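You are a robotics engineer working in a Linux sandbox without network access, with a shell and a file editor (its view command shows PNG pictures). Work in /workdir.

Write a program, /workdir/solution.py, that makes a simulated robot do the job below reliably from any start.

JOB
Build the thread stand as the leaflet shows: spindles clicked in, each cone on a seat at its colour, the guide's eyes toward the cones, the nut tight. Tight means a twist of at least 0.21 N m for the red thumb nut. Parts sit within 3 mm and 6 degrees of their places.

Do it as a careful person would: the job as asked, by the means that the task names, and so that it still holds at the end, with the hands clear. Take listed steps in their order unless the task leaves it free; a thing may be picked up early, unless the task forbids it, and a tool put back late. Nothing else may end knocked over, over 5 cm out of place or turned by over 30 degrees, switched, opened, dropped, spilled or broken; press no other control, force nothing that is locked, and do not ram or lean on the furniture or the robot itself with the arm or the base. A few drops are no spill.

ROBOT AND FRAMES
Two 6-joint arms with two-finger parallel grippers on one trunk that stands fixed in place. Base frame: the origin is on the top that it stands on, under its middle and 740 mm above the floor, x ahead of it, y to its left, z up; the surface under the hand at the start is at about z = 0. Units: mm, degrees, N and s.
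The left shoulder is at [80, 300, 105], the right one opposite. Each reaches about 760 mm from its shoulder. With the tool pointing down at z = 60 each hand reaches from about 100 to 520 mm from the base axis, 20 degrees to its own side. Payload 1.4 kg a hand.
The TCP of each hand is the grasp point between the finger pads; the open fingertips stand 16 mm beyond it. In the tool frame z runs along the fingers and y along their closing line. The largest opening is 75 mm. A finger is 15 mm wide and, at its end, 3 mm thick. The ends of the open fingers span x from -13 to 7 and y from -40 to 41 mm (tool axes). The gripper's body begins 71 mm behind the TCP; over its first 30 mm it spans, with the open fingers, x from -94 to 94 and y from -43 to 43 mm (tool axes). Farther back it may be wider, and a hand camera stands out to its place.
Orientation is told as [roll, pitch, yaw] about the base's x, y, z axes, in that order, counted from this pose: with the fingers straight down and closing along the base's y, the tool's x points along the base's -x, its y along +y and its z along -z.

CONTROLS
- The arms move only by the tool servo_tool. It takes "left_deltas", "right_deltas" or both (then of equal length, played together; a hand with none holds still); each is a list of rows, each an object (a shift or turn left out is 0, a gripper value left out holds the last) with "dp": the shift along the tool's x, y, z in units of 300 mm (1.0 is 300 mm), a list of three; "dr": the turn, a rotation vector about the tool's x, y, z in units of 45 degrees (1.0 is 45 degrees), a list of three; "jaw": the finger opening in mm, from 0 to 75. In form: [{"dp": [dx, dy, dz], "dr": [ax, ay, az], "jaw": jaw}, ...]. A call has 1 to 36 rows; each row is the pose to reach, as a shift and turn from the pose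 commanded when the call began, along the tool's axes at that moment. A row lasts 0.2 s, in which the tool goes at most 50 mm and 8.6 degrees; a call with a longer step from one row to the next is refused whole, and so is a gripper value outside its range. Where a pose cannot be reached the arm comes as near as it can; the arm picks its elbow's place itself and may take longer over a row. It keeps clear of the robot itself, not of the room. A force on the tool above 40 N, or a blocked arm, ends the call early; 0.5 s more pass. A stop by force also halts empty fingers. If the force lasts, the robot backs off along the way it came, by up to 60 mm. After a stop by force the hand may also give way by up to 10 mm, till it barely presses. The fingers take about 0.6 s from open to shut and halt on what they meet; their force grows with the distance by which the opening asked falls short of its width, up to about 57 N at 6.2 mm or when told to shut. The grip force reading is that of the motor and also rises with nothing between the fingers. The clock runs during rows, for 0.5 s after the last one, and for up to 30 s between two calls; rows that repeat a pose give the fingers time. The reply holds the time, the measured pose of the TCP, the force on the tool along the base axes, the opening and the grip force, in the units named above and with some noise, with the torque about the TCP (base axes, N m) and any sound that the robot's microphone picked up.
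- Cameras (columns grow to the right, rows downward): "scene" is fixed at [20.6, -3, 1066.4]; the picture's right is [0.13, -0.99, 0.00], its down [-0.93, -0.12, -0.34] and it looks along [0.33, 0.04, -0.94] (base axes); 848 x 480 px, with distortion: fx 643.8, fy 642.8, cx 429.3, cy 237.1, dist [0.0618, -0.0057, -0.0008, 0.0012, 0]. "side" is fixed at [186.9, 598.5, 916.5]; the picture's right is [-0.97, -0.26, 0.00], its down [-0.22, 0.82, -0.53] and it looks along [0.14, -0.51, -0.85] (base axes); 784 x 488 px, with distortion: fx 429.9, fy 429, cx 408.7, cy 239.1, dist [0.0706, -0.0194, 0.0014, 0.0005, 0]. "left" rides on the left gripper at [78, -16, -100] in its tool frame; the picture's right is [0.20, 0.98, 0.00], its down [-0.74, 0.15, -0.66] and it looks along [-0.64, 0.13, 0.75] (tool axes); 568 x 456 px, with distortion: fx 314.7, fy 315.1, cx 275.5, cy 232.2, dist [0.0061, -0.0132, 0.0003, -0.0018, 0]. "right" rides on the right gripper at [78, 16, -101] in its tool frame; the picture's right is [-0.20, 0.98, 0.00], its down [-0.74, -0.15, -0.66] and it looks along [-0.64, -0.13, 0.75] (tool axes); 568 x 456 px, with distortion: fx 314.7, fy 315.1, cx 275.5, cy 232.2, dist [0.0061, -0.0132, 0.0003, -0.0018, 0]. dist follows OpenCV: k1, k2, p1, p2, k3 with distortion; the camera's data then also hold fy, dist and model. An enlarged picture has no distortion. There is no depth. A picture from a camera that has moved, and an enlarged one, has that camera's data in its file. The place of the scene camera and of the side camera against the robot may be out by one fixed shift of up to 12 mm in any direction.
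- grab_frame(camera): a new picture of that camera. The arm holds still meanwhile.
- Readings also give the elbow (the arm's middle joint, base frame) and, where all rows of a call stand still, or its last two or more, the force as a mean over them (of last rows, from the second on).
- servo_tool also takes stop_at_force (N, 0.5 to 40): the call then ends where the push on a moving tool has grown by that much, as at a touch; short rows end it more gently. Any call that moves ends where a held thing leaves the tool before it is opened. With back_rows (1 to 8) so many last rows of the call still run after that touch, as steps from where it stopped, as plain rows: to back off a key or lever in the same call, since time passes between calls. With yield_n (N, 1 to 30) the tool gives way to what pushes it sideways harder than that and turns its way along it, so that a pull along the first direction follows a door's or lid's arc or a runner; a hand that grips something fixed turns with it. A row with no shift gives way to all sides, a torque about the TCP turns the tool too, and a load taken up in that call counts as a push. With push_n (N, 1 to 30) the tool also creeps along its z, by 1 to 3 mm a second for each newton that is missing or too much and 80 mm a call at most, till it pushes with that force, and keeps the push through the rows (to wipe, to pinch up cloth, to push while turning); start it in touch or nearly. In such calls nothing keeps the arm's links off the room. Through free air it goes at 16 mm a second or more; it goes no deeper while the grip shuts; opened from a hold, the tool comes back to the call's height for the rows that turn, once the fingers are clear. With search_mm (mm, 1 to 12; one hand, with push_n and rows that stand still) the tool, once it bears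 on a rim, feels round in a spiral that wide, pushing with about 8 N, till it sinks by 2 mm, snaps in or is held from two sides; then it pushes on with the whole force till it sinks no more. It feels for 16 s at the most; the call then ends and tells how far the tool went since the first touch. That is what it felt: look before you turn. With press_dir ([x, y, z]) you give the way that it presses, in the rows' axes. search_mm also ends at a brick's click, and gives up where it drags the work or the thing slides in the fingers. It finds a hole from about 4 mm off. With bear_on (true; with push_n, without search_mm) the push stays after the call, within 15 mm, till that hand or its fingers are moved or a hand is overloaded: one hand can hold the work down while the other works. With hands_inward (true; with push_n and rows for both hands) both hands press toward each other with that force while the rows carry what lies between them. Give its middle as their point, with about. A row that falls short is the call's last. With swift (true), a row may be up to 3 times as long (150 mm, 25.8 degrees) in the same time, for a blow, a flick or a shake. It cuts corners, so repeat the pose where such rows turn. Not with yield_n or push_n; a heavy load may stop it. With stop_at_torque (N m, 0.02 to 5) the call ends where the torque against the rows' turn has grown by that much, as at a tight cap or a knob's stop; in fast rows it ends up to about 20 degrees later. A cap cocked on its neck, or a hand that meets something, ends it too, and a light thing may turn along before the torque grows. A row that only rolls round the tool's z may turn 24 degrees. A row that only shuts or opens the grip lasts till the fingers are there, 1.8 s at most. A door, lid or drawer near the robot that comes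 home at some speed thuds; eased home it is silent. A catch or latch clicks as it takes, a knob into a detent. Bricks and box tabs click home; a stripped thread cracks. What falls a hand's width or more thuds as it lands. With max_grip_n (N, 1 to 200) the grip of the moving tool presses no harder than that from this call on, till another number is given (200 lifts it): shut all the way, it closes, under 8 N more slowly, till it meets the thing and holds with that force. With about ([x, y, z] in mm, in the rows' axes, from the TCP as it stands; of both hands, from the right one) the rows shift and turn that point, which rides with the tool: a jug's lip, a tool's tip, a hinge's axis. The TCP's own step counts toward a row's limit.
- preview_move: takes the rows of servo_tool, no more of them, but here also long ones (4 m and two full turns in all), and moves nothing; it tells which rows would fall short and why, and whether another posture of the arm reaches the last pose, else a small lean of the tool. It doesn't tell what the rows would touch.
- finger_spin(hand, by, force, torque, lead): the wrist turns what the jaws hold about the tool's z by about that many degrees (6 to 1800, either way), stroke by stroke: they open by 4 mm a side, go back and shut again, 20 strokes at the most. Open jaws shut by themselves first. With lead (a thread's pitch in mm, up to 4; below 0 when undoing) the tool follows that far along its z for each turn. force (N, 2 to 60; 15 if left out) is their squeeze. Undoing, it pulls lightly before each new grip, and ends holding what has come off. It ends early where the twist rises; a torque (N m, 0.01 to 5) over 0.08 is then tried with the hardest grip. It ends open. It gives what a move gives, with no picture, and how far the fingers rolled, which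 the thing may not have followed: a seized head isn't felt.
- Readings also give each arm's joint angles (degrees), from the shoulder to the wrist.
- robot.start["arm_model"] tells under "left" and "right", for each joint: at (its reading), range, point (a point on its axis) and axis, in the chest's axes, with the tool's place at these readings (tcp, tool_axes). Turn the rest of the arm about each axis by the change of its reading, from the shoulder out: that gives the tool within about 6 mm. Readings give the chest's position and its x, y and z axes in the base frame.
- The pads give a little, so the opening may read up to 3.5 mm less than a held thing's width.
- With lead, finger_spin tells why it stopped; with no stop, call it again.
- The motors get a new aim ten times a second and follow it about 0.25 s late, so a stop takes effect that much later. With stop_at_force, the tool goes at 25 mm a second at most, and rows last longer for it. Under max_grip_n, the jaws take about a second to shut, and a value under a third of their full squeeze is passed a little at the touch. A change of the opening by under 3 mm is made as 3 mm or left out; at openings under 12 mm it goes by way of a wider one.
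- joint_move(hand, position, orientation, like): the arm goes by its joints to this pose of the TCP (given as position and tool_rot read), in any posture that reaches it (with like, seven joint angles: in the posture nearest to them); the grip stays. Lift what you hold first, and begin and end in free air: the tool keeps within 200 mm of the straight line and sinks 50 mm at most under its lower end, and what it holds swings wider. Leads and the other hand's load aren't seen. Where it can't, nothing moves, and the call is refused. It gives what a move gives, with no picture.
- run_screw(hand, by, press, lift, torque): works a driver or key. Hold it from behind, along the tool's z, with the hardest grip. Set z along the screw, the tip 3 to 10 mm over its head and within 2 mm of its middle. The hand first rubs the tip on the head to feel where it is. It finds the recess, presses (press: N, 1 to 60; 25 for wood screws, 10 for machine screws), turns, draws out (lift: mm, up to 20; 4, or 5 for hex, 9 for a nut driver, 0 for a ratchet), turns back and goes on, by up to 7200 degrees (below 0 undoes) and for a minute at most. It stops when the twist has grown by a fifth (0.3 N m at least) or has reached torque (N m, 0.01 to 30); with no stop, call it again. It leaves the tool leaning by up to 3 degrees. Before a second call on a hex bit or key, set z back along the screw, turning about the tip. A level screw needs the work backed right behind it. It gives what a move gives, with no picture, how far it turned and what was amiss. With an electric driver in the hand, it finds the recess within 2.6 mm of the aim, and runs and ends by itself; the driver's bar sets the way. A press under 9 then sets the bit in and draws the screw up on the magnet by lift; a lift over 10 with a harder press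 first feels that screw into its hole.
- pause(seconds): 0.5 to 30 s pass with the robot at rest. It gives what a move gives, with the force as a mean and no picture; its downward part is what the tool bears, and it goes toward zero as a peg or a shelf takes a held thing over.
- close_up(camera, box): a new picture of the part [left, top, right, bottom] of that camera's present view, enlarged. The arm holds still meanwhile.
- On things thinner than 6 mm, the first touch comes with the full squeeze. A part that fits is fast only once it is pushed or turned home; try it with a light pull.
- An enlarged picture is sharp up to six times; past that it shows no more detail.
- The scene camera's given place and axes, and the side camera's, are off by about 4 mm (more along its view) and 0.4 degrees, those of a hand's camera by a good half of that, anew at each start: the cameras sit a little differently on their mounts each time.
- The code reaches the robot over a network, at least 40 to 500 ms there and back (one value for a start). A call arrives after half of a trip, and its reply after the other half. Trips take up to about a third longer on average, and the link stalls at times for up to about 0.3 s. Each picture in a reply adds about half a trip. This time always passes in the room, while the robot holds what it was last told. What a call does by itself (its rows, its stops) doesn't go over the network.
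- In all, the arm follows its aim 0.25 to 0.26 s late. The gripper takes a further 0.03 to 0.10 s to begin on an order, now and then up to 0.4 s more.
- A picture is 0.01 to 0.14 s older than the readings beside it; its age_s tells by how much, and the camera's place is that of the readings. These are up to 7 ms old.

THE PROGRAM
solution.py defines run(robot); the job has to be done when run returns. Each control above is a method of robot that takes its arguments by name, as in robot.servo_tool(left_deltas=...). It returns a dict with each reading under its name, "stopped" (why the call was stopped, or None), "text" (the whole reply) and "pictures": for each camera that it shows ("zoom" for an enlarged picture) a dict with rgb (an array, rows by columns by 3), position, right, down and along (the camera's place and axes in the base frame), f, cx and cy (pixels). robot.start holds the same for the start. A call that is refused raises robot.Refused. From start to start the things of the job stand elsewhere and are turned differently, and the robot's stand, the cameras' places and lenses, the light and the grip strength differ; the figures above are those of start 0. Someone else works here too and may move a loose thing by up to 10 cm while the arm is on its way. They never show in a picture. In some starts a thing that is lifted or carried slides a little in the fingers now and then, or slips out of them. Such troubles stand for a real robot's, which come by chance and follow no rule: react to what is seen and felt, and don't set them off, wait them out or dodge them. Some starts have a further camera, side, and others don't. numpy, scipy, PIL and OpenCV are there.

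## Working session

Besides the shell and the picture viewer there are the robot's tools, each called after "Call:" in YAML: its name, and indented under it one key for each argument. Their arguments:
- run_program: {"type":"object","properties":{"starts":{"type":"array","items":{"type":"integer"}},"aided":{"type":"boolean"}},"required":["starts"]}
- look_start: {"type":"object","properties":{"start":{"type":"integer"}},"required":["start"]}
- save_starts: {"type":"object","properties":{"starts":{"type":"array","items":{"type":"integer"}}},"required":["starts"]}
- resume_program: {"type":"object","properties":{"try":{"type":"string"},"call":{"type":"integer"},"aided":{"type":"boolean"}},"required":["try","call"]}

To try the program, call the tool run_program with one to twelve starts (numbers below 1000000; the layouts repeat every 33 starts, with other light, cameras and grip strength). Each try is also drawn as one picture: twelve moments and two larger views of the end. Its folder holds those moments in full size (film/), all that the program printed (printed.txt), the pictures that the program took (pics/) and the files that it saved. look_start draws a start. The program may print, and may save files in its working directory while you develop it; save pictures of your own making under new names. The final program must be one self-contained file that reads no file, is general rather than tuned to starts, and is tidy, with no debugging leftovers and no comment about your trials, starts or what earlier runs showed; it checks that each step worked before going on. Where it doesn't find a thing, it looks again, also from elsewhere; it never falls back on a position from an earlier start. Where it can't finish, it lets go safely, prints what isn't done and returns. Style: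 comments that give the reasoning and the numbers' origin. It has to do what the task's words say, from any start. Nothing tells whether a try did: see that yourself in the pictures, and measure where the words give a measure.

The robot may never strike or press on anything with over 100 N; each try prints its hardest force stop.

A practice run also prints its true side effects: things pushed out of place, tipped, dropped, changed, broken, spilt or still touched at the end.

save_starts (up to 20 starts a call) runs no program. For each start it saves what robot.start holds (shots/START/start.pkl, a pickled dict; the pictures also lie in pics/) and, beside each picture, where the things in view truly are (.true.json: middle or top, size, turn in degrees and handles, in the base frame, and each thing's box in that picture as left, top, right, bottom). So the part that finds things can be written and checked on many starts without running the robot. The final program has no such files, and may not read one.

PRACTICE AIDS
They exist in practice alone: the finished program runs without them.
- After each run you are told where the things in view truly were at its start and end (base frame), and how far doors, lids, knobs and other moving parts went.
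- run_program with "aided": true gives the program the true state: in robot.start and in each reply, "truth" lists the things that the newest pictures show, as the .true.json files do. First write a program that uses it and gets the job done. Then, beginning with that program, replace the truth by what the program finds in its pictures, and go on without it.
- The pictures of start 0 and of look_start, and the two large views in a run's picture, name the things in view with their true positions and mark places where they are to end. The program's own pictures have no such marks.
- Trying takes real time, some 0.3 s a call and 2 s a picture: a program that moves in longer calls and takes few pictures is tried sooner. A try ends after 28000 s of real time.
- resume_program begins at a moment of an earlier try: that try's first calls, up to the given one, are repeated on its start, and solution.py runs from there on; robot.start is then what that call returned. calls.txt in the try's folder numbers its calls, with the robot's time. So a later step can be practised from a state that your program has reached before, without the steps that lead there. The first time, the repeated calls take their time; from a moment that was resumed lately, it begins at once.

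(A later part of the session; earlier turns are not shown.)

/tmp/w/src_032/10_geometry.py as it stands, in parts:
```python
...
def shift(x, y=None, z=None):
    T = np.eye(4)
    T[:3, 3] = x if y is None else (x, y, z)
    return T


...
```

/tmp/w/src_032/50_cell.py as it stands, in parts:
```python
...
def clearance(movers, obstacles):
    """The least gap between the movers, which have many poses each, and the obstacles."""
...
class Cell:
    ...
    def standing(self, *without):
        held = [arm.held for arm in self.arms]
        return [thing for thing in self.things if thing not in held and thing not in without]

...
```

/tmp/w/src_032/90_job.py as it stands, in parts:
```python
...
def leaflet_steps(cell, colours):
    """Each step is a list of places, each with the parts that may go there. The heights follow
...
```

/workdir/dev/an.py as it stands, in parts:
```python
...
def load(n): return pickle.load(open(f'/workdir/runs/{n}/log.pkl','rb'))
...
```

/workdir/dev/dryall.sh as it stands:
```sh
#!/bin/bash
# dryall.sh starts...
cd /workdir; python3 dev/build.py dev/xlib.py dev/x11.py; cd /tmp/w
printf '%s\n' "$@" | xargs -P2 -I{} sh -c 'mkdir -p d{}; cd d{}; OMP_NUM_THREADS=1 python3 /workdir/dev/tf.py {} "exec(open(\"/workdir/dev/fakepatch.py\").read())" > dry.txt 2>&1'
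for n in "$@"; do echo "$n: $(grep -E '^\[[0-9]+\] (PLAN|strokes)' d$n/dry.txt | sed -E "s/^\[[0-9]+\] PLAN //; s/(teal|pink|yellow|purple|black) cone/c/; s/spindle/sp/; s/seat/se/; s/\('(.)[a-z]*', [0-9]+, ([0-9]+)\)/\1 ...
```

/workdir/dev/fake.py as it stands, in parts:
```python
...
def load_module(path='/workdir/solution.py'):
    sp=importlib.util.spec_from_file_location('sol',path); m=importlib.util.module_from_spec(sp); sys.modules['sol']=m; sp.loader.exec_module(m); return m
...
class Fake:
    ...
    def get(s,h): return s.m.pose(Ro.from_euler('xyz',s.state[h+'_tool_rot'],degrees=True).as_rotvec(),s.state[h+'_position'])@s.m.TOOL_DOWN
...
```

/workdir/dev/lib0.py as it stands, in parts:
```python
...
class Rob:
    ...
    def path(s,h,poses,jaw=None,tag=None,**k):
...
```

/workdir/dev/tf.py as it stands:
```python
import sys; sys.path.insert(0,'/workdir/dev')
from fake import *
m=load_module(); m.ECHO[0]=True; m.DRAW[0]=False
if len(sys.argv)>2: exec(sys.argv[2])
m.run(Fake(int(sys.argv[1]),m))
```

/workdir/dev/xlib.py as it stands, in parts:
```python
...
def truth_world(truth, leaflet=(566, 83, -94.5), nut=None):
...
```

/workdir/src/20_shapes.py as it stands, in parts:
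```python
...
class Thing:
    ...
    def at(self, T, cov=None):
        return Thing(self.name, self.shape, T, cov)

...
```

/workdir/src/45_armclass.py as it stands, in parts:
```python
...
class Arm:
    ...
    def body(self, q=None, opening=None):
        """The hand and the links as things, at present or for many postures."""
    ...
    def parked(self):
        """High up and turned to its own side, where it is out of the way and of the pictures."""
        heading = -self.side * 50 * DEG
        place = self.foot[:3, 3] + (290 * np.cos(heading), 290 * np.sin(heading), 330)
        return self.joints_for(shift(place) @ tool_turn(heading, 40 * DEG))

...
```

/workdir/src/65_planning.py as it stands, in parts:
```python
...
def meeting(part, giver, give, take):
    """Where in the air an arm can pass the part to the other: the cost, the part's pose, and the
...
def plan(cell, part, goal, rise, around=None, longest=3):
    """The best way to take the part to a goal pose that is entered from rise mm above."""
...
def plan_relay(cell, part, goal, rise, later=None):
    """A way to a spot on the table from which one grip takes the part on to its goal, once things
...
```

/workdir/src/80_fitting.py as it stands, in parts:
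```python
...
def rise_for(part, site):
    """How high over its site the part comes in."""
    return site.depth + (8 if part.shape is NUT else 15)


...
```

```bash
cd /workdir; (dev/dryall.sh 14 6 12 17 21 24 30 9 0 1 2 3 4 7 8 10 11 13 15 16 18 19 20 22 23 25 26 27 28 29 31 32 > /tmp/w/dryall.txt 2>&1 &) ; sleep 5; cat src/55_finding.py
```

```text
# ----------------------------------------------------------------------------------------------
# Finding. Colour tells roughly where a thing may be, and its edges then confirm and place it.
# ----------------------------------------------------------------------------------------------
# A tint is a colour's logarithm: green, red over green and blue over green, each less the table's
# in the same camera. That takes out the light's and the camera's cast.
TINTS = {"table": (0, 0, 0), "shade": (-0.6, 0.02, 0), "white": (0.52, 0.23, 0.07), "grey": (-0.08, 0.18, 0.14),
         "black": (-0.8, 0.19, 0.08), "wood": (-0.12, 0.42, -0.2), "red": (-0.7, 1.25, 0),
         "teal": (0.1, -0.25, 0.04), "pink": (-0.2, 0.59, 0.15), "purple": (-0.84, 0.53, 0.73),
         "yellow": (-0.07, 0.33, -0.8)}
THREADS = ("teal", "pink", "purple", "yellow", "black")
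LAYERS = (2, 10, 18, 28, 50, 80, 140, 220)
GRID = 4.0


def logs(rgb):
    r, g, b = np.moveaxis(np.log(np.maximum(rgb, 0) + 4), -1, 0)
    return np.stack([g, r - g, b - g], -1)


def table_colours(views):
    """For each camera, the middle colour of the work area, most of which is bare table."""
    points = np.array([(x, y, 0.0) for x in range(150, 520, 12) for y in range(-500, 500, 12)])
    samples = collections.defaultdict(list)
    for view in views:
        samples[view.camera.name].append(logs(view.sample(view.project(points)[None])[0])[view.sees(points)])
    return {name: np.median(np.vstack(rows), 0) for name, rows in samples.items()}


def tint_gaps(colours, names=TINTS):
    """How unlike each of the named tints the colours are. Brightness counts less, as shading moves it."""
    return np.linalg.norm((colours[..., None, :] - [TINTS[name] for name in names]) * (0.3, 1, 1), axis=-1)


def tint_picture(view, table):
    """The number of the nearest tint for each pixel."""
    colours = logs(view.image) - table
    bare = np.abs(colours[..., 1:]).max(-1) < 0.05
    if bare.mean() > 0.05:
        colours[..., 0] -= np.median(colours[bare, 0])
    return tint_gaps(colours).argmin(-1).astype(np.uint8)


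def thin_picture(view):
    """Where something thin stands out from what lies behind it, as bright steel does in any colour."""
    behind = cv2.medianBlur(np.clip(view.image, 0, 255).astype(np.uint8), 31)
    stands_out = np.abs(np.log((view.image + 4) / (behind + 4.0))).max(-1) > 0.1
    return cv2.morphologyEx(stands_out.astype(np.uint8), cv2.MORPH_CLOSE, np.ones((5, 5), np.uint8))


def yaws(step, span=360):
    return turn(2, np.arange(0, span, step) * DEG)


def look_over(cell, low, high, times):
    """Takes pictures from above till each point of an area that a hand can reach is in so many."""
    points = np.array([(x, y, 10.0) for x in np.arange(low[0], high[0], 25) for y in np.arange(low[1], high[1], 25)])
    reaches = np.array([np.linalg.norm(points - arm.foot[:3, 3], axis=1) for arm in cell.arms])
    lacking = times * ((reaches.min(0) > 80) & (reaches.min(0) < 640) & (np.linalg.norm(points, axis=1) > 110))
    views = []
    for arm, reach in zip(cell.arms, reaches):
        mine = (reach <= reaches.min(0)) | bool(cell.other(arm).held)
        if not (lacking * mine).any():
            continue
        postures = np.vstack([cell.outlooks(arm, target, (300, 560), (50, 88), count=1000)
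                              for target in cell.random.choice(points[lacking * mine > 0], 40)])
        postures = np.array(list(itertools.islice(cell.free(arm, cell.random.permutation(postures)), 300)))
        covers = np.array([cell.sight(arm, q, points, cell.standing(), 680) for q in postures])
        while len(postures):
            gains = covers @ (np.maximum(lacking, 0) * mine)
            k = np.argmax(gains / (2 + np.abs(postures - arm.q).max(1)))
            if gains[k] < 4 + 0.008 * len(points):
                break
            rows = cell.route(arm, postures[k], tries=6)
            if rows is not None:
                arm.follow(rows)
                views.append(cell.view(arm))
                views[-1].blockers += [each.held.at(each.held.T) for each in cell.arms if each.held]
                lacking = lacking - covers[k]
            covers[k] = False
        cell.park(arm)
    cell.tables = table_colours(views) | cell.tables
    return views


def confirm(views, thing, known, reaches, tumbled=False):
    """Fits a thing that lies about right to the edges. Returns the share of them that it found.
    A thing that has tumbled may lie at any slant and height."""
    views = [view for view in views if len(view.outline(thing, known)[0]) > 20]
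    for reach in reaches:
        if tumbled:
            middle, angle = shift(apply(inv(thing.T), thing.middle())), 1.5 * reach / thing.size()
            tips = [middle @ pose(np.multiply(axis, angle)) @ inv(middle) for axis in
                    itertools.product((0, -1, 1), (0, -1, 1), (0, -1, 1) if thing.shape is BAR else (0,))]
            sweep(views, thing, tips, reach, reach / 3, known, np.eye(3))
        else:
            home_in(views, thing, reach, known)
    thing.cov = spread(thing.T, (5, 5, 20 * (thing.shape in (MAST, BAR)) + 0.01), (5, 5, 5)) if tumbled else lying(thing)
    for _ in range(2):
        fit(views, [thing], 4, known)
    lay_on_table(thing)
    return sweep(views, thing.at(thing.T), KEYED, 1, 2, known)


class Survey:
    """For points in layers over an area, the share of the pictures that show each tint there.
    Inside a thing, all of them show its tint."""

    def __init__(self, views, tables, low, high):
        self.views = views
        self.points = np.stack(np.meshgrid(LAYERS, *(np.arange(a, b, GRID) for a, b in zip(low, high)),
                                           indexing="ij"), -1)[..., [1, 2, 0]]
        counts = np.zeros((len(TINTS) + 1, *self.points.shape[:3]), np.float32)
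        coarse = self.points[:, ::3, ::3]
        for view in views:
            seen = view.sees(coarse.reshape(-1, 3)).reshape(coarse.shape[:3]).repeat(3, 1).repeat(3, 2)
            cells = np.nonzero(seen[:, 1:counts.shape[2], 1:counts.shape[3]])
            u, v = np.clip(view.project(self.points[cells]) + 0.5, 0, view.lens.size - 1).astype(int).T
            heeded = 1 - view.ignored[v, u]
            counts[(tint_picture(view, tables[view.camera.name])[v, u], *cells)] += heeded
            counts[(-1, *cells)] += heeded * thin_picture(view)[v, u]
        self.shares = dict(zip((*TINTS, "thin"), counts / (counts[:-1].sum(0) + 0.3)))

    def places(self, shape, tints, poses, known):
        """Scores and poses, best first, at which the shape is filled with its tint and its foot is
        not ringed by it. The poses tell how it may lie; they are shifted all over the area."""
        share = sum(self.shares[tint] for tint in tints.split())
        for thing in known:
            near = np.linalg.norm(self.points - thing.middle(), axis=-1) < thing.size() / 2 + 6
            near[near] = thing.shape.gap(apply(inv(thing.T), self.points[near])) < 4
            share[near] = 0
        half = int(np.linalg.norm(shape.corners, axis=1).max() / GRID) + 6
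        plane = np.moveaxis(np.mgrid[-half:half + 1, -half:half + 1, :1] * GRID, 0, -1)[:, :, 0]
        scores = np.zeros((len(poses), *share.shape[1:]), np.float32)
        for score, T in zip(scores, poses):
            gaps = np.array([shape.gap(apply(inv(T), plane + UP * z)) for z in LAYERS])
            inside = gaps <= 0
            around = (gaps > 8) & (gaps < 20) & (inside.any((1, 2)).cumsum() == 1)[:, None, None]
            for layer, kernel in zip(share, inside / inside.sum() - around / around.sum()):
                if kernel.any():
                    score += cv2.filter2D(layer, -1, kernel.astype(np.float32), borderType=cv2.BORDER_CONSTANT)
        best, which = scores.max(0), scores.argmax(0)
        peaks = np.argwhere((best == cv2.dilate(best, np.ones((half // 2 + 1,) * 2, np.uint8))) & (best > 0.15))
        return sorted(((best[i, j], shift(*self.points[0, i, j, :2], 0) @ poses[which[i, j]]) for i, j in peaks),
                      key=lambda place: -place[0])

    def find(self, name, shape, tint, poses, known, variants=KEYED, tumbled=False):
        """The best match for a thing, or None. Variants are turns that its colour cannot tell apart."""
        best, merit = None, 0
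        # The leaflet's white merges with the wall's, so its colour places it poorly.
        reaches = (60, 20) if shape is LEAFLET else (12, 6, 3) if tumbled else (8 + Thing(name, shape, None).size() / 30,)
        for colour, T in self.places(shape, tint, poses, known)[:5]:
            for variant in variants if colour + 1.5 > merit else ():
                thing = Thing(name, shape, T @ variant)
                edges = confirm(self.views, thing, known, reaches, tumbled)
                note("candidate", [thing], float(colour), float(edges))
                if edges > MATCH and thing.seen > 20 and colour + 2 * edges > merit:
                    best = thing
                    merit = best.merit = colour + 2 * edges
        return best


def lying(thing):
    """How a thing may differ from where it was found. Only the bar may lie off the table top."""
    cov = spread(np.eye(4), (0.01, 0.01, 3), (6, 6, 0.2))
    if thing.shape is BAR:
        cov += spread(thing.T, (1, 4, 4), (0, 0, 0)) + spread(np.eye(4), (0, 0, 0), (0, 0, 7))
    return cov


def lay_on_table(thing):
    thing.T = shift(-UP * min(apply(thing.T, thing.shape.corners)[:, 2].min(), 0)) @ thing.T


TABLE, WORK_AREA = ((40, -720), (800, 720)), ((110, -680), (640, 680))
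END_FOR_END = turn(2, [0, np.pi])


def bar_rolls(*degrees):
    return [shift(5.8 * UP) @ flip @ turn(0, roll * DEG) @ shift(-5.8 * UP) for roll in degrees for flip in END_FOR_END]


def find_rack(survey, known):
    """The rack with the five spindles and the mast, which stand in it 42 mm apart. They tell it
    from the bar's wooden rest. Bright steel mirrors the table, so only its edges show."""
    known, best, merit = list(known), [], 0.3
    for _ in range(2):
        rack = survey.find("rack", RACK, "wood", yaws(4, 180), known)
        if not rack:
            break
        known.append(rack)
        for T in rack.T @ END_FOR_END:
            load = [Thing("mast", MAST, T @ shift(105, 0, 7)),
                    *(Thing("spindle", SPINDLE, T @ shift(x, 0, 9)) for x in range(-105, 64, 42))]
            # The mast shows by what rises above the spindles.
            low = Thing("spindles", Shape([box((90, 120), (-15, 15), (0, 110))]), T)
            score = np.average([sweep(survey.views, part.at(part.T), KEYED, 3, 1.5, known + [low] * (part is load[0]))
                                for part in load], weights=(3, 1, 1, 1, 1, 1))
            note("rack end", float(score))
            if score > merit:
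                best, merit = [rack, *load], score
    return best


def first_look(cell):
    """The base, to calibrate on, and the rack, whose mast is the one tall part. They are sought in
    one picture at a time, as the cameras' places do not agree yet."""
    fixed = [cell.view(name) for name in cell.fixed]
    cell.tables = table_colours(fixed)
    base, load = None, []
    for views in (lambda: fixed, lambda: look_over(cell, *WORK_AREA, 2)):
        for view in views():
            survey = Survey([view], cell.tables, *TABLE)
            if not base or base.support < 0.7 or base.seen < 150:
                base = survey.find("base", BASE, "white", yaws(4, 180), [], END_FOR_END)
            load = load or find_rack(survey, [])
            if load and base and base.support >= 0.7 and base.seen >= 150:
                return base, load[0]
    raise Trouble("the base and the rack are not to be seen")


def find_all(cell, views):
    """All that the pictures show, the base first. Large things come first, as they hide others."""
    survey, known = Survey(views, cell.tables, *TABLE), cell.things[:1]

    def seek(name, shape, tint, poses, variants=KEYED):
        known.extend(filter(None, [survey.find(name, shape, tint, poses, known, variants)]))

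    seek("leaflet", LEAFLET, "white", turn(2, np.arange(-130, -49, 4) * DEG))
    known += find_rack(survey, known)
    seek("bar", BAR, "black", shift(7 * UP) @ yaws(3, 180), bar_rolls(0, -90))
    seek("rest", REST, "wood", yaws(4, 180))
    for tint in THREADS:
        seek(f"{tint} cone", CONE, tint, KEYED)
    for _ in HOLES:
        seek("seat", SEAT, "grey", KEYED)
    seek("nut", NUT, "red", KEYED)
    # What stands on the table sets the cameras right, and these then give the bar's height.
    loose = [thing for thing in known[1:] if thing.cov is not None]
    for view in views:
        view.camera.cov = spread(view.camera.T, [0.3] * 3, [2.5] * 3)
    for thing in loose:
        thing.cov = lying(thing)
    fit(views, [known[0].at(known[0].T), *loose], 4, [thing for thing in known[1:] if thing not in loose])
    for thing in loose:
        lay_on_table(thing)
    return known


def read_marks(cell, views):
    """The thread colour that belongs at each hole, from the marks on the base's front edge."""
    base, gaps = cell.things[0], []
    for x, _ in HOLES:
        points = apply(base.T, [(x + along, -55.5, PLATE_TOP) for along in (-8, 0, 8)])
        colours = [logs(view.sample(view.project(points)[None])[0]) - cell.tables[view.camera.name]
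                   for view in views if view.sees(points, cell.things[1:]).all()]
        if not colours:
            return None
        gaps.append(tint_gaps(np.median(np.vstack(colours), 0), THREADS))
    note("marks", np.array(gaps).round(2).tolist())
    return [THREADS[k] for k in linear_sum_assignment(gaps)[1]]
```

```bash
cd /workdir; cat > dev/moved.py <<'E'
"""Is a part still to be had after it has been shifted by 3-10 cm? moved.py kind count layouts..."""
import sys; sys.path.insert(0,'/workdir/dev')
from fake import *
m=load_module(); m.DRAW[0]=False; np=m.np
kind,count=sys.argv[1],int(sys.argv[2])
extra=pickle.load(open('/workdir/dev/extra.pkl','rb'))
for n in map(int,sys.argv[3:]):
    R=Fake(n,m); cell=m.Cell(R); cell.unknown=[]
    cell.things=m.truth_world(R.start['truth'],**extra.get(n%33,{}))
    for a in cell.arms: a.q=a.aim=a.parked()
    steps=m.leaflet_steps(cell,['teal','pink','yellow','purple','black'])
    for name,places in steps.items():
        if name==kind: break
        for site,parts in places:
            p=[p for p in parts if not p.site][0]; p.site=site; p.T=site.target.T@site.pose
    rng=np.random.default_rng(n); out=[]
    while len(out)<count:
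        site,parts=steps[kind][rng.integers(len(steps[kind]))]; part=parts[rng.integers(len(parts))]
        a,r=rng.uniform(0,2*np.pi),rng.uniform(30,100); old=part.T
        T=m.shift(r*np.cos(a),r*np.sin(a),0)@old
        around=cell.standing(part)+cell.fixtures[1:]+[l for x in cell.arms for l in x.body()[-2:]]
        if kind=='bar':
            T[2,3]=0
        if m.clearance([part.at(T[None])],around)[0]<6:
            if rng.uniform()<0.01: out.append('.')
            continue
        part.T=T; goal,rise=site.target.T@site.pose,m.rise_for(part,site); res=None
        for whim in (0,1,2.5):
            cell.whim=whim; m.meeting.cache_clear()
            c=m.plan(cell,part,goal,rise).cost
            if c==np.inf: c=m.plan_relay(cell,part,goal,rise)[0]
            if c<np.inf: res=f'{c:.0f}'+('' if whim==0 else f'w{whim}'); break
        out.append(res or f'NONE({T[0,3]:.0f},{T[1,3]:.0f})'); part.T=old; cell.whim=0
    print(n,kind,[ (round(p.T[0,3]),round(p.T[1,3])) for p in parts] if kind in('nut','bar') else '',' '.join(out),flush=True)
E
sleep 570; cat /tmp/w/dryall.txt; ls -t /tmp/w | head -4
```

```text
dryall.txt
sol_12056.py
a2.py
sol_11972.py
```

```bash
sleep 575; cat /tmp/w/dryall.txt; ls -t /tmp/w | head -4
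```

```text
dryall.txt
sol_12056.py
a2.py
sol_11972.py
```

```bash
ps aux | grep tf.py | grep -v grep | cut -c1-150; ls -lt /tmp/w/d*/dry.txt | head -5
```

```text
agent    12079  0.0  0.0   3660  2392 ?        S    20:43   0:00 xargs -P2 -I{} sh -c mkdir -p d{}; cd d{}; OMP_NUM_THREADS=1 python3 /workdir/dev/tf.
agent    12189  0.0  0.1   5260  4156 ?        S    21:02   0:00 sh -c mkdir -p d22; cd d22; OMP_NUM_THREADS=1 python3 /workdir/dev/tf.py 22 "exec(ope
agent    12192  0.0  0.1   5260  4188 ?        S    21:02   0:00 sh -c mkdir -p d23; cd d23; OMP_NUM_THREADS=1 python3 /workdir/dev/tf.py 23 "exec(ope
-rw-r--r-- 1 agent agent     0 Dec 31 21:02 /tmp/w/d23/dry.txt
-rw-r--r-- 1 agent agent 10261 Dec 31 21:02 /tmp/w/d20/dry.txt
-rw-r--r-- 1 agent agent     0 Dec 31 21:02 /tmp/w/d22/dry.txt
-rw-r--r-- 1 agent agent 21739 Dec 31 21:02 /tmp/w/d19/dry.txt
-rw-r--r-- 1 agent agent 10846 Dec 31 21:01 /tmp/w/d18/dry.txt
```

```bash
while pgrep -f tf.py >/dev/null; do sleep 5; done; sleep 2; cut -c1-420 /tmp/w/dryall.txt | sed 's/np.float64//g; s/turn bar[^|]*|//'
```

```text
14: sp 0.8 r10|sp 0.8 r20|sp 4.8 r50|sp 0.8 r20|sp 0.7 r20|se 1.8 r10|se 1.7 r10|se 1.7 r10|se 1.7 r10|se 4.0 r15|c 0.0 r25|c 0.8 r45|c 0.2 r25|c 0.1 r25|c 0.0 l25|mast 1.6 r40|relay bar 9.9 inf  None|bar 9.9 l10, r90|nut 6.3 r32|strokes r 62.5 152.5| fitted 18 calls 699 clock 1146 real 76 cpu 71 
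6: sp 0.5 r10|sp 0.5 r10|sp 5.2 r50|sp 0.7 r10|sp 0.6 r10|se 1.9 r10|se 1.7 r10|se 2.2 r20|se 1.8 r10|se 2.0 r10|c 0.0 r25|c 0.5 l35|c 0.8 l15|c 0.0 l25|c 0.0 l25|mast 1.1 r30|relay bar 9.6 4.4 'left' 180.  60.|relay bar 10.5 inf  None|bar 10.5 l10, r90|nut 3.1 r26|strokes r 82.5 172.5| Trouble: the left hand cannot bring the bar there. fitted 18 calls 682 
12: sp 0.4 r10|sp 0.4 r10|sp 4.7 r50|sp 0.9 r20|sp 0.7 r20|se 1.7 r10|se 1.7 r10|se 1.7 r10|se 1.7 r10|relay se 12.5 3.5 'right'  270. -540.|se 1.7 r10|c 0.0 r25|c 0.1 r25|c 0.2 r25|c 0.1 r25|c 0.0 r25|mast 1.8 r40|relay bar 11.5 inf  None|bar 11.5 r10, l90|nut 3.5 r32|strokes r 60.0 150.0| fitted 18 calls 709 clock 1127 real 102 cpu 95 
17: sp 0.8 r10|sp 0.8 r20|sp 4.8 r50|sp 0.8 r20|sp 0.7 r20|se 2.8 r0|se 1.7 r10|se 1.7 r10|se 1.7 r10|se 1.7 r10|c 0.0 r25|c 0.5 r35|c 0.3 r25|c 0.1 r25|c 0.1 l25|mast 1.6 r40|relay bar 9.8 inf  None|bar 9.8 l15, r90|bar 6.3 r90|bar 7.8 r90|bar 8.7 r90|relay bar 9.2 inf  None|bar 9.2 r90|relay bar 11.9 inf  None|bar 11.9 r90|relay bar 11.8 inf  None|bar 11.8 r90, l145, r90|nut 5.7 r26|strokes r 57.5 147.5|turn bar 6 
21: sp 5.9 r0|sp 0.1 r10|sp 0.2 r10|sp 0.3 r10|sp 0.2 r10|se 1.8 r10|se 1.7 r10|se 1.7 r10|se 4.2 r0|relay se 12.1 3.0 'right'  300. -480.|se 1.7 r10|c 1.2 r45|c 0.0 l25|c 0.1 r25|c 0.0 l25|c 1.0 l15|mast 0.1 r20|bar 2.1 l25|nut 5.9 r26|strokes r 67.5 157.5| fitted 18 calls 686 clock 1116 real 120 cpu 112 
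24: sp 0.8 r10|sp 1.0 r20|sp 5.4 r50|sp 0.9 r20|sp 0.7 r20|se 1.7 r10|se 1.7 r10|se 1.7 r10|se 2.0 r10|se 5.0 r0|c 0.7 r35|c 0.1 r25|c 0.2 r25|c 0.1 r25|c 0.3 l25|mast 1.6 r40|relay bar 11.9 inf  None|bar 11.9 l15, r90|nut 4.0 r26|strokes r 60.0 150.0| fitted 18 calls 686 clock 1111 real 87 cpu 81 
30: sp 0.8 r20|sp 0.9 r20|sp 0.7 r10|sp 0.5 r10|sp 6.5 r50|se 2.1 l20|se 2.1 r10|se 1.7 r10|se 2.0 r10|se 5.8 r15|c 0.0 l25|c 0.0 l25|c 0.0 l25|c 0.0 l25|c 0.2 l25|mast 0.0 r20|bar 2.0 l25|nut 1.8 l32|strokes l 282.5 372.5| fitted 18 calls 687 clock 1076 real 84 cpu 77 
9: sp 0.8 r10|sp 0.8 r20|sp 4.8 r50|sp 0.8 r20|sp 0.7 r20|se 2.0 r10|se 1.7 r10|se 1.7 r10|se 1.8 r10|se 2.0 r10|c 0.0 r25|c 0.1 r25|c 0.1 r25|c 0.0 r25|c 1.6 r35|mast 1.9 r40|relay bar 12.6 10.6 'left' 180.   0.|bar 3.9 r41|nut 4.0 r26|strokes r 75.0 165.0| fitted 18 calls 674 clock 1059 real 73 cpu 69 
0: stage nut inf 2.1  300. -540.|sp 0.6 r10|sp 1.6 r30|sp 0.5 r10|sp 0.8 r20|sp 5.1 r60|se 1.9 r10|se 2.6 l30|se 1.7 r10|se 2.4 r20|se 2.2 r10|c 0.9 l35|c 0.0 l25|c 0.0 l25|c 0.0 l25|c 0.0 l25|mast 1.0 r30|bar 4.3 l41|nut 1.7 r32|strokes r 87.5 177.5| fitted 18 calls 651 clock 1051 real 95 cpu 87 
1: sp 0.6 r10|sp 0.5 r10|sp 0.5 r10|sp 0.5 r10|sp 5.1 r50|se 1.8 r10|se 1.7 r10|se 1.7 r10|se 1.8 r10|se 3.3 r30|c 0.7 l35|c 0.0 l25|c 0.0 l25|c 0.0 l25|c 0.1 l25|mast 0.1 r20|bar 2.3 l25|nut 1.5 l26|strokes l 322.5 412.5| fitted 18 calls 633 clock 994 real 80 cpu 74 
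2: sp 1.5 r30|sp 0.8 r20|sp 5.2 r50|sp 0.7 r10|sp 0.6 r10|se 2.6 r30|se 2.1 r20|se 1.8 r10|se 3.0 r0|se 1.8 r10|c 0.3 r35|c 1.0 l45|c 0.0 r25|c 0.0 r25|c 0.0 l25|mast 0.9 r30|relay bar 10.1 4.4 'left' 360. 180.|bar 2.2 r35|nut 1.5 r26|strokes r 342.5 432.5| fitted 18 calls 664 clock 1057 real 93 cpu 87 
3: sp 0.8 r10|sp 0.9 r20|sp 4.9 r50|sp 0.8 r20|sp 0.7 r20|se 1.8 r10|se 1.7 r10|se 1.7 r10|se 1.7 r10|se 1.9 r10|c 2.7 r55|c 0.1 r25|c 0.1 r25|c 0.3 l35|c 0.0 l25|mast 2.3 r40|bar 3.4 l41|nut 3.0 r38|strokes r 260.0 345.0| fitted 18 calls 660 clock 1053 real 62 cpu 56 
4: sp 0.4 r10|sp 0.5 r10|sp 5.3 r50|sp 0.8 r20|sp 0.6 r10|se 1.8 r10|se 1.7 r10|se 2.1 r20|se 1.7 r10|se 4.3 r15|c 0.0 r25|c 0.5 l35|c 0.8 l15|c 0.0 r25|c 0.0 l25|mast 1.0 r30|relay bar 11.1 7.7 'left' 180.  60.|bar 8.9 l15, r90|bar 7.3 r90|nut 3.2 r32|strokes r 80.0 170.0| Trouble: the left hand cannot bring the bar there. Trouble: no free way for the left
7: stage nut inf 2.3 240. -30.|sp 0.5 r10|sp 0.7 r10|sp 5.0 r50|sp 0.8 r20|sp 0.6 r20|se 1.8 r10|se 1.7 r10|se 1.7 r10|se 1.7 r10|se 2.1 r20|c 0.0 r25|c 0.5 r35|c 0.1 r25|c 0.3 l35|c 0.0 l25|mast 0.9 r30|relay bar 11.8 inf  None|bar 11.8 l35, r90|nut 2.1 r32|strokes r 67.5 157.5| fitted 18 calls 713 clock 1142 real 98 cpu 93 
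8: sp 0.8 r10|sp 0.8 r20|sp 6.1 r50|sp 1.0 r20|sp 1.5 r20|se 2.0 r10|se 1.7 r10|se 1.8 r10|se 1.9 r10|se 2.1 r10|c 0.1 r25|c 0.0 r25|c 0.0 r25|c 0.5 l35|c 0.3 l35|mast 2.0 r40|relay bar 12.3 3.3 'left' 270. -30.|bar 2.1 r25|nut 3.3 r32|strokes r 142.5 232.5| fitted 18 calls 654 clock 1048 real 110 cpu 104 
10: sp 0.9 r20|sp 0.9 r20|sp 0.7 r10|sp 0.5 r10|sp 5.8 r60|se 2.1 l20|se 2.2 r20|se 2.2 l20|se 1.7 r10|relay se 13.7 4.1 'right' 240. -90.|se 1.7 l10|c 0.0 l25|c 0.0 l25|c 0.2 l25|c 0.0 l25|c 0.3 l25|mast 0.7 r30|bar 3.5 l25|nut 2.1 l26|strokes l 270.0 360.0| fitted 18 calls 674 clock 1055 real 110 cpu 102 
11: sp 0.8 r10|sp 0.8 r20|sp 4.8 r50|sp 0.8 r20|sp 0.7 r20|se 1.7 r10|se 1.7 r10|se 1.7 r10|se 1.7 r10|se 2.1 r10|c 2.1 r35|c 0.0 r25|c 0.2 r25|c 0.2 r25|c 0.0 l25|mast 1.6 r40|relay bar 10.0 6.8 'left' 360. 150.|bar 4.8 l41|nut 5.5 r26|strokes r 240.0 330.0| fitted 18 calls 685 clock 1099 real 102 cpu 96 
13: sp 0.4 r10|sp 0.5 r10|sp 5.2 r50|sp 0.7 r10|sp 0.6 r10|se 1.9 r10|se 1.7 r10|se 1.7 r10|se 1.7 r10|se 1.7 r10|c 2.6 l45|c 0.3 l35|c 0.1 r25|c 0.0 l25|c 0.4 l15|mast 0.7 r30|relay bar 10.1 5.2 'left' 360. 150.|bar 2.2 l35|nut 1.9 l43|strokes l 120.0 210.0| fitted 18 calls 662 clock 1059 real 102 cpu 95 
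15: stage nut inf 2.1  360. -480.|sp 0.4 r10|sp 0.5 r10|sp 5.2 r50|sp 0.7 r10|sp 0.6 r20|se 1.7 r10|se 1.7 r10|se 1.7 r10|se 2.1 r20|se 4.3 r15|c 0.3 r25|c 0.6 l45|c 0.0 r25|c 0.0 l25|c 0.0 l25|mast 0.9 r30|relay bar 9.9 6.1 'left' 180.  60.|bar 4.1 r41|nut 1.9 r32|strokes r 75.0 165.0| fitted 18 calls 719 clock 1152 real 118 cpu 110 
16: sp 0.4 r10|sp 0.5 r10|sp 5.2 r50|sp 0.7 r10|sp 0.6 r20|se 1.9 r10|se 1.7 r10|se 1.7 r10|se 2.0 r10|se 3.7 r40|c 0.3 r35|c 0.2 r25|c 0.0 l25|c 0.0 r25|relay c inf 0.1 'left' 300. 180.|c 0.1 r25|mast 0.9 r30|bar 3.2 l35|nut 2.7 r26|strokes r 250.0 340.0| fitted 18 calls 672 clock 1090 real 83 cpu 77 
18: sp 0.9 r20|sp 0.5 r10|sp 0.5 r10|sp 0.4 r10|sp 6.4 r50|se 2.1 l20|se 2.0 r10|se 1.7 r10|se 1.7 r10|se 2.1 r10|c 0.0 l25|c 0.0 r25|c 0.0 l25|c 0.2 l25|relay c 9.0 1.1 'left' 300. 150.|c 0.0 r25|mast 0.3 r20|bar 8.5 l10, r90|nut 1.3 r26|strokes r 180.0 270.0| fitted 18 calls 687 clock 1119 real 103 cpu 97 
19: sp 0.4 r10|sp 0.5 r10|sp 5.2 r50|sp 0.7 r10|sp 0.6 r10|se 2.8 r0|se 1.8 r10|se 1.7 r10|se 1.7 r10|se 3.3 r40|c 0.0 r25|c 0.7 l45|c 0.0 l25|c 0.0 l25|c 0.0 l25|mast 0.8 r30|relay bar 10.2 5.8 'left' 390. 270.|bar 8.9 l15, r90|bar 8.0 r90|bar 8.6 r90|bar 7.7 r90, l35|bar 7.7 r90, l35|bar 7.3 r90, l35|bar 8.0 l35|nut 4.5 r38|strokes r 62.5 152.5| Trouble: 
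20: sp 0.5 r10|sp 0.7 r10|sp 6.4 r50|sp 0.8 r20|sp 0.8 r20|se 1.8 r10|se 1.8 r10|se 1.8 r10|se 1.7 r10|se 1.9 r10|c 0.3 r35|c 0.0 r25|c 0.0 r25|c 0.0 l25|c 0.2 l25|mast 1.1 r30|bar 5.2 r35|nut 1.9 r32|strokes r 170.0 260.0| fitted 18 calls 670 clock 1045 real 65 cpu 61 
22: sp 0.9 r10|sp 1.0 r20|sp 4.8 r50|sp 0.9 r20|sp 0.7 r20|se 1.8 r10|se 1.7 r10|se 1.7 r10|se 1.8 r10|se 4.0 r40|c 0.1 r25|c 0.3 r25|c 1.3 r35|c 0.0 r25|c 0.0 r25|mast 3.2 r40|relay bar 14.9 inf  None|bar 14.9 l35, r90, l90|nut 2.0 r32|strokes r 280.0 355.0| fitted 18 calls 696 clock 1101 real 88 cpu 81 
23: sp 0.5 r10|sp 0.5 r10|sp 5.6 r50|sp 0.5 r10|sp 0.1 r10|se 2.1 r10|se 1.9 r10|se 2.2 r20|se 1.8 r10|se 2.5 r20|c 0.9 r45|c 0.3 l35|c 0.0 l25|c 0.0 r25|c 0.0 l25|mast 0.5 r20|relay bar 9.9 4.3 'left' 180.  60.|bar 8.8 l10, r90|nut 5.1 r26|strokes r 82.5 172.5| Trouble: the left hand cannot bring the bar there. fitted 18 calls 688 clock 1091 real 99 cpu 92
25: sp 0.6 r10|sp 1.6 r30|sp 0.5 r10|sp 0.8 r20|sp 5.0 r60|se 3.0 r10|se 3.0 r30|se 1.7 r10|se 2.1 r20|se 2.2 r20|c 0.3 l35|c 0.0 l25|c 0.0 l25|c 0.0 l25|c 0.0 l25|mast 0.9 r30|bar 3.3 l35|nut 2.7 r32|strokes r 85.0 175.0| fitted 18 calls 655 clock 1037 real 70 cpu 67 
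26: sp 0.6 r10|sp 0.5 r10|sp 0.5 r10|sp 0.4 r10|sp 6.0 r50|se 2.2 r20|se 1.8 r10|se 1.7 r10|se 1.7 r10|se 2.6 r30|c 0.3 l35|c 0.0 l25|c 0.0 r25|c 0.0 l25|c 0.5 r35|mast 0.3 r20|relay bar 10.3 5.4 'left' 360. 180.|bar 8.7 l10, r90|nut 1.1 r26|strokes r 177.5 267.5| Trouble: the left hand cannot bring the bar there. fitted 18 calls 680 clock 1094 real 102 cpu
27: stage nut inf 2.0 150. -60.|sp 1.6 r30|sp 0.5 r10|sp 0.9 r20|sp 0.5 r10|sp 5.1 r50|se 1.7 l10|se 1.7 r10|se 2.1 r20|se 1.7 r10|se 2.2 r20|c 1.3 l15|c 0.3 l35|c 0.0 l25|c 0.0 l25|c 0.0 r25|mast 1.0 r30|relay bar 10.8 5.8 'left' 360. 420.|bar 3.0 l41|nut 1.7 l32|strokes l 360.0 450.0| fitted 18 calls 669 clock 1079 real 125 cpu 116 
28: sp 0.8 r10|sp 0.8 r20|sp 4.9 r50|sp 0.8 r20|sp 0.7 r20|se 2.1 r20|se 2.0 r10|se 1.8 r10|se 1.7 r10|se 1.7 r10|c 0.0 r25|c 0.0 r25|c 0.0 r25|c 0.0 l25|c 2.1 l35|mast 2.7 r40|bar 6.1 r35|nut 3.1 r32|strokes r 172.5 262.5| fitted 18 calls 675 clock 1050 real 64 cpu 60 
29: sp 0.8 r20|sp 0.9 r20|sp 0.9 r20|sp 0.9 r20|sp 5.7 r60|se 2.2 r20|se 2.2 r20|se 2.1 r20|se 4.6 l40|se 5.6 l30|c 0.0 l25|c 0.0 l25|c 0.1 l25|c 0.0 l25|c 0.5 l25|mast 0.0 r20|bar 2.2 l25|nut 1.5 l26|strokes l 110.0 200.0| fitted 18 calls 621 clock 974 real 83 cpu 78 
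31: sp 0.4 r10|sp 0.5 r10|sp 5.2 r50|sp 0.7 r10|sp 0.6 r10|se 2.1 r20|se 1.8 r10|se 3.4 r0|se 1.7 r10|se 1.7 r10|c 0.3 r35|c 0.0 r25|c 0.3 l25|c 0.0 r25|c 3.2 r55|mast 1.0 r30|relay bar 13.6 4.1 'left' 300.  60.|bar 2.4 r25|nut 2.0 r26|strokes r 165.0 255.0| fitted 18 calls 678 clock 1083 real 115 cpu 108 
32: sp 0.6 r10|sp 0.9 r20|sp 0.5 r10|sp 0.5 r10|sp 5.1 r50|se 1.7 r10|se 2.1 r20|se 1.7 r10|se 2.6 r30|se 4.1 r15|c 0.4 l35|c 0.3 l25|c 0.0 l25|c 0.0 l25|c 0.3 l25|mast 0.2 r20|bar 2.5 l25|nut 1.3 l26|strokes l 152.5 242.5| fitted 18 calls 631 clock 1006 real 83 cpu 80 
```

```bash
cd /tmp/w; for n in 17 4 19 6 23 26; do echo "== $n"; awk '/PLAN mast/{c++} c>=1' d$n/dry.txt | grep -E "PLAN|Trouble|NOWAY" | cut -c1-260 | head -24; done
```

```text
== 17
[479] PLAN mast 1.64 [('right', 14, 40)]
[523] PLAN relay bar 9.83 inf [] None
[523] PLAN bar 9.83 [('left', 20, 15), ('right', 12, 90)]
NOWAY left [-58.  10. 111. -70. -20. -16.] [50. -7. 66. 80. -0. -0.] held None other [  3. -11.  79.  54. -21. 107.]
NOWAY   [25, 21, 13, 17, 18, 24, 35, 35, 35, 35, 35, 35, 35, 35, 35, 35, 35, 35, 35, 35, 35, 35, 35, 35, 35, 35, 35, 35]
NOWAY   [25, 18, 5, -4, 4, 7, 23, 35, 35, 35, 35, 35, 35, 35, 35, 35, 35, 35, 35, 35, 35, 35, 35, 35, 35, 35, 35, 35, 35, 35]
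NOWAY   [25, 18, 5, -4, 4, 7, 23, 35, 35, 35, 35, 35, 35, 35, 35, 35, 35, 35, 35, 35, 35, 35, 35, 35, 35, 35, 35, 35, 35, 35]
NOWAY   [25, 18, 5, -4, 4, 7, 23, 35, 35, 35, 35, 35, 35, 35, 35, 35, 35, 35, 35, 35, 35, 35, 35, 35, 35, 35, 35, 35, 35, 35]
NOWAY   [25, 18, 5, -4, 4, 7, 23, 35, 35, 35, 35, 35, 35, 35, 35, 35, 35, 35, 35, 35, 35, 35, 35, 35, 35, 35, 35, 35, 35, 35]
NOWAY   [25, 18, 4, -5, -2, 1, 19, 35, 35, 35, 35, 35, 35, 35, 35, 35, 35, 35, 35, 35, 35, 35, 35, 35, 35, 35, 35, 35, 35, 35, 35, 35, 35]
Trouble: no free way for the left arm.
    raise Trouble(f"no free way for the {arm.name} arm")
sol.Trouble: no free way for the left arm
[554] PLAN bar 6.33 [('right', 13, 90)]
NOWAY right [  3. -11.  79.  54. -21. 107.] [ 39. -21. 155. -45.  29. -90.] held bar other [-58.  10. 111. -70. -20. -16.]
NOWAY   [35, 34, 27, 15, 3, -2, -7, -12, -15, -10, 0, -7, -11, -12, -8, -1, -6, -7, -5, -11, -17, -22, -16, -22, -13, -20, -15, -20, -13, -9, -7, -6, -3, 0]
NOWAY   [35, 35, 34, 31, 31, 22, 3, -8, -9, -14, -14, -14, -6, 2, -10, -11, -12, -10, 0, 4, -1, 0, -9, -16, -18, -18, -14, -19, -13, -15, -10, -11, -8, -8, -6, 0]
NOWAY   [35, 35, 34, 31, 31, 22, 3, -8, -9, -14, -14, -14, -6, 2, -10, -11, -12, -10, 0, 4, -1, 0, -9, -16, -18, -18, -14, -19, -13, -15, -10, -11, -8, -8, -6, 0]
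NOWAY   [35, 35, 34, 31, 30, 23, 0, -6, -10, -20, -11, -14, -9, 6, -6, -11, -12, -10, -5, 5, 9, 3, -4, -8, -13, -15, -15, -16, -15, -14, -8, -8, -8, -12, -7, -6, 0]
NOWAY   [35, 35, 34, 32, 30, 22, -3, -7, -10, -26, -6, -8, -10, -1, 4, -6, -8, -9, -7, 2, 0, -1, 0, -6, -5, -7, -3, -4, -4, -7, -8, -10, -7, -9, -8, -8, -8, 0]
NOWAY   [35, 35, 34, 33, 29, 24, 0, -5, -6, -19, -14, -3, 2, -4, 2, 9, 8, 8, 5, 2, 4, 4, -1, -2, 0, -1, -7, -7, -13, -9, -12, -10, -13, -10, -13, -11, -12, -5, -9, 0]
Trouble: no free way for the right arm.
    raise Trouble(f"no free way for the {arm.name} arm")
sol.Trouble: no free way for the right arm
== 4
[488] PLAN mast 1.02 [('right', 14, 30)]
[532] PLAN relay bar 11.12 7.71 ['left'] [180.  60.]
Trouble: the left hand cannot bring the bar there.
    raise Trouble(f"the {arm.name} hand cannot bring the {part.name} there")
sol.Trouble: the left hand cannot bring the bar there
[548] PLAN bar 8.98 [('left', 21, 15), ('right', 12, 90)]
NOWAY left [-59.  26. 110. -75. -26. -33.] [50. -7. 66. 80. -0. -0.] held None other [ -5.  -6.  96.  52. -21. 101.]
NOWAY   [25, 19, 7, 5, 5, -2, -3, 9, 28, 35, 35, 35, 35, 35, 35, 35, 35, 35, 35, 35, 35, 35, 35, 35, 35, 35, 35, 35, 35, 35]
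NOWAY   [25, 19, 9, 3, -6, -4, 4, 12, 31, 35, 35, 35, 35, 35, 35, 35, 35, 35, 35, 35, 35, 35, 35, 35, 35, 35, 35, 35, 35, 35, 35, 35]
NOWAY   [25, 19, 9, 3, -6, -4, 4, 12, 31, 35, 35, 35, 35, 35, 35, 35, 35, 35, 35, 35, 35, 35, 35, 35, 35, 35, 35, 35, 35, 35, 35, 35]
NOWAY   [25, 19, 9, 3, -6, -4, 4, 12, 31, 35, 35, 35, 35, 35, 35, 35, 35, 35, 35, 35, 35, 35, 35, 35, 35, 35, 35, 35, 35, 35, 35, 35]
NOWAY   [25, 19, 8, -5, 2, -5, -5, 8, 32, 35, 35, 35, 35, 35, 35, 35, 35, 35, 35, 35, 35, 35, 35, 35, 35, 35, 35, 35, 35, 35, 35, 35]
NOWAY   [25, 18, 6, 2, -6, 5, 0, 1, 16, -1, -5, 17, 35, 35, 35, 35, 35, 35, 35, 35, 35, 35, 35, 35, 35, 35, 35, 35, 35, 35, 35, 35, 35, 35, 35, 35, 35]
Trouble: no free way for the left arm.
    raise Trouble(f"no free way for the {arm.name} arm")
sol.Trouble: no free way for the left arm
[565] PLAN bar 7.37 [('right', 13, 90)]
[610] PLAN nut 3.20 [('right', 30, 32)]
[658] PLAN turn bar 6 [np.float64(2.1), np.float64(2.5), np.float64(3.1)]
== 19
[488] PLAN mast 0.81 [('right', 14, 30)]
[532] PLAN relay bar 10.22 5.84 ['left'] [390. 270.]
Trouble: the left hand cannot bring the bar there.
    raise Trouble(f"the {arm.name} hand cannot bring the {part.name} there")
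sol.Trouble: the left hand cannot bring the bar there
[547] PLAN bar 8.96 [('left', 21, 15), ('right', 12, 90)]
NOWAY left [-53.  30.  88. -65. -14. -33.] [50. -7. 66. 80. -0. -0.] held None other [-10.   5.  65.  62. -20.  98.]
NOWAY   [24, 20, 13, 11, 19, 16, 28, 35, 35, 35, 35, 35, 35, 35, 35, 35, 35, 35, 35, 35, 35, 35, 35, 35, 35, 35, 35, 35, 35, 35]
NOWAY   [24, 17, 5, -2, -2, -1, 9, 27, 35, 35, 35, 35, 35, 35, 35, 35, 35, 35, 35, 35, 35, 35, 35, 35, 35, 35, 35, 35, 35, 35, 35, 35]
NOWAY   [24, 17, 5, -2, -2, -1, 9, 27, 35, 35, 35, 35, 35, 35, 35, 35, 35, 35, 35, 35, 35, 35, 35, 35, 35, 35, 35, 35, 35, 35, 35, 35]
NOWAY   [24, 17, 5, -2, -2, -1, 9, 27, 35, 35, 35, 35, 35, 35, 35, 35, 35, 35, 35, 35, 35, 35, 35, 35, 35, 35, 35, 35, 35, 35, 35, 35]
NOWAY   [24, 17, 5, -2, -2, -1, 9, 27, 35, 35, 35, 35, 35, 35, 35, 35, 35, 35, 35, 35, 35, 35, 35, 35, 35, 35, 35, 35, 35, 35, 35, 35]
NOWAY   [24, 17, 4, 1, -6, -4, 2, 20, 35, 35, 35, 35, 35, 35, 35, 35, 35, 35, 35, 35, 35, 35, 35, 35, 35, 35, 35, 35, 35, 35, 35, 35, 35, 35, 35]
Trouble: no free way for the left arm.
    raise Trouble(f"no free way for the {arm.name} arm")
sol.Trouble: no free way for the left arm
[564] PLAN bar 8.08 [('right', 13, 90)]
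NOWAY right [-10.   5.  65.  62. -20.  98.] [ 69.   4. 135. -50.  43. -90.] held bar other [-53.  30.  88. -65. -14. -33.]
NOWAY   [27, 23, 14, 5, 3, -2, -10, -14, -14, -12, -10, -9, -14, -20, -17, -17, -22, -24, -30, -36, -36, -44, -42, -46, -43, -49, -50, -49, -47, -45, -41, -40, -39, -39, -40]
NOWAY   [27, 30, 35, 35, 32, 19, 6, -6, -5, -15, -14, -17, -9, -19, -15, -17, -22, -24, -22, -30, -33, -29, -37, -45, -47, -44, -45, -49, -50, -48, -45, -41, -40, -40, -40, -40, -40]
NOWAY   [27, 30, 35, 35, 32, 19, 6, -6, -5, -15, -14, -17, -9, -19, -15, -17, -22, -24, -22, -30, -33, -29, -37, -45, -47, -44, -45, -49, -50, -48, -45, -41, -40, -40, -40, -40, -40]
NOWAY   [27, 30, 35, 35, 31, 19, 5, -8, -3, -14, -15, -21, -12, -22, -17, -21, -18, -19, -23, -35, -36, -37, -40, -42, -47, -46, -46, -48, -48, -46, -40, -40, -40, -40, -40, -40, -40]
NOWAY   [27, 30, 35, 35, 32, 20, 2, -9, -9, -11, -16, -30, -16, -14, -21, -16, -19, -20, -23, -23, -25, -23, -21, -23, -26, -28, -33, -35, -37, -36, -37, -32, -38, -40, -40, -40, -39, -40, -40]
NOWAY   [27, 30, 35, 35, 35, 35, 29, 8, -4, -9, -10, -13, -25, -37, -16, -9, -12, -17, -18, -15, -12, -16, -14, -15, -15, -13, -14, -13, -12, -12, -13, -13, -10, -15, -11, -34, -40, -39, -40, -40, -40, -40]
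== 6
[483] PLAN mast 1.10 [('right', 14, 30)]
[527] PLAN relay bar 9.67 4.44 ['left'] [180.  60.]
Trouble: the left hand cannot bring the bar there.
    raise Trouble(f"the {arm.name} hand cannot bring the {part.name} there")
sol.Trouble: the left hand cannot bring the bar there
[543] PLAN relay bar 10.57 inf [] None
[543] PLAN bar 10.57 [('left', 21, 10), ('right', 12, 90)]
[608] PLAN nut 3.17 [('right', 30, 26)]
[656] PLAN turn bar 6 [np.float64(2.1), np.float64(2.3), np.float64(2.3)]
== 23
[496] PLAN mast 0.56 [('right', 14, 20)]
[539] PLAN relay bar 9.90 4.37 ['left'] [180.  60.]
Trouble: the left hand cannot bring the bar there.
    raise Trouble(f"the {arm.name} hand cannot bring the {part.name} there")
sol.Trouble: the left hand cannot bring the bar there
[555] PLAN bar 8.82 [('left', 21, 10), ('right', 12, 90)]
[618] PLAN nut 5.10 [('right', 30, 26)]
[666] PLAN turn bar 6 [np.float64(2.5), np.float64(2.6), np.float64(2.7)]
== 26
[503] PLAN mast 0.35 [('right', 14, 20)]
[545] PLAN relay bar 10.33 5.49 ['left'] [360. 180.]
Trouble: the left hand cannot bring the bar there.
    raise Trouble(f"the {arm.name} hand cannot bring the {part.name} there")
sol.Trouble: the left hand cannot bring the bar there
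[561] PLAN bar 8.78 [('left', 21, 10), ('right', 12, 90)]
[610] PLAN nut 1.19 [('right', 30, 26)]
[658] PLAN turn bar 6 [np.float64(1.4), np.float64(1.9), np.float64(2.2)]
```

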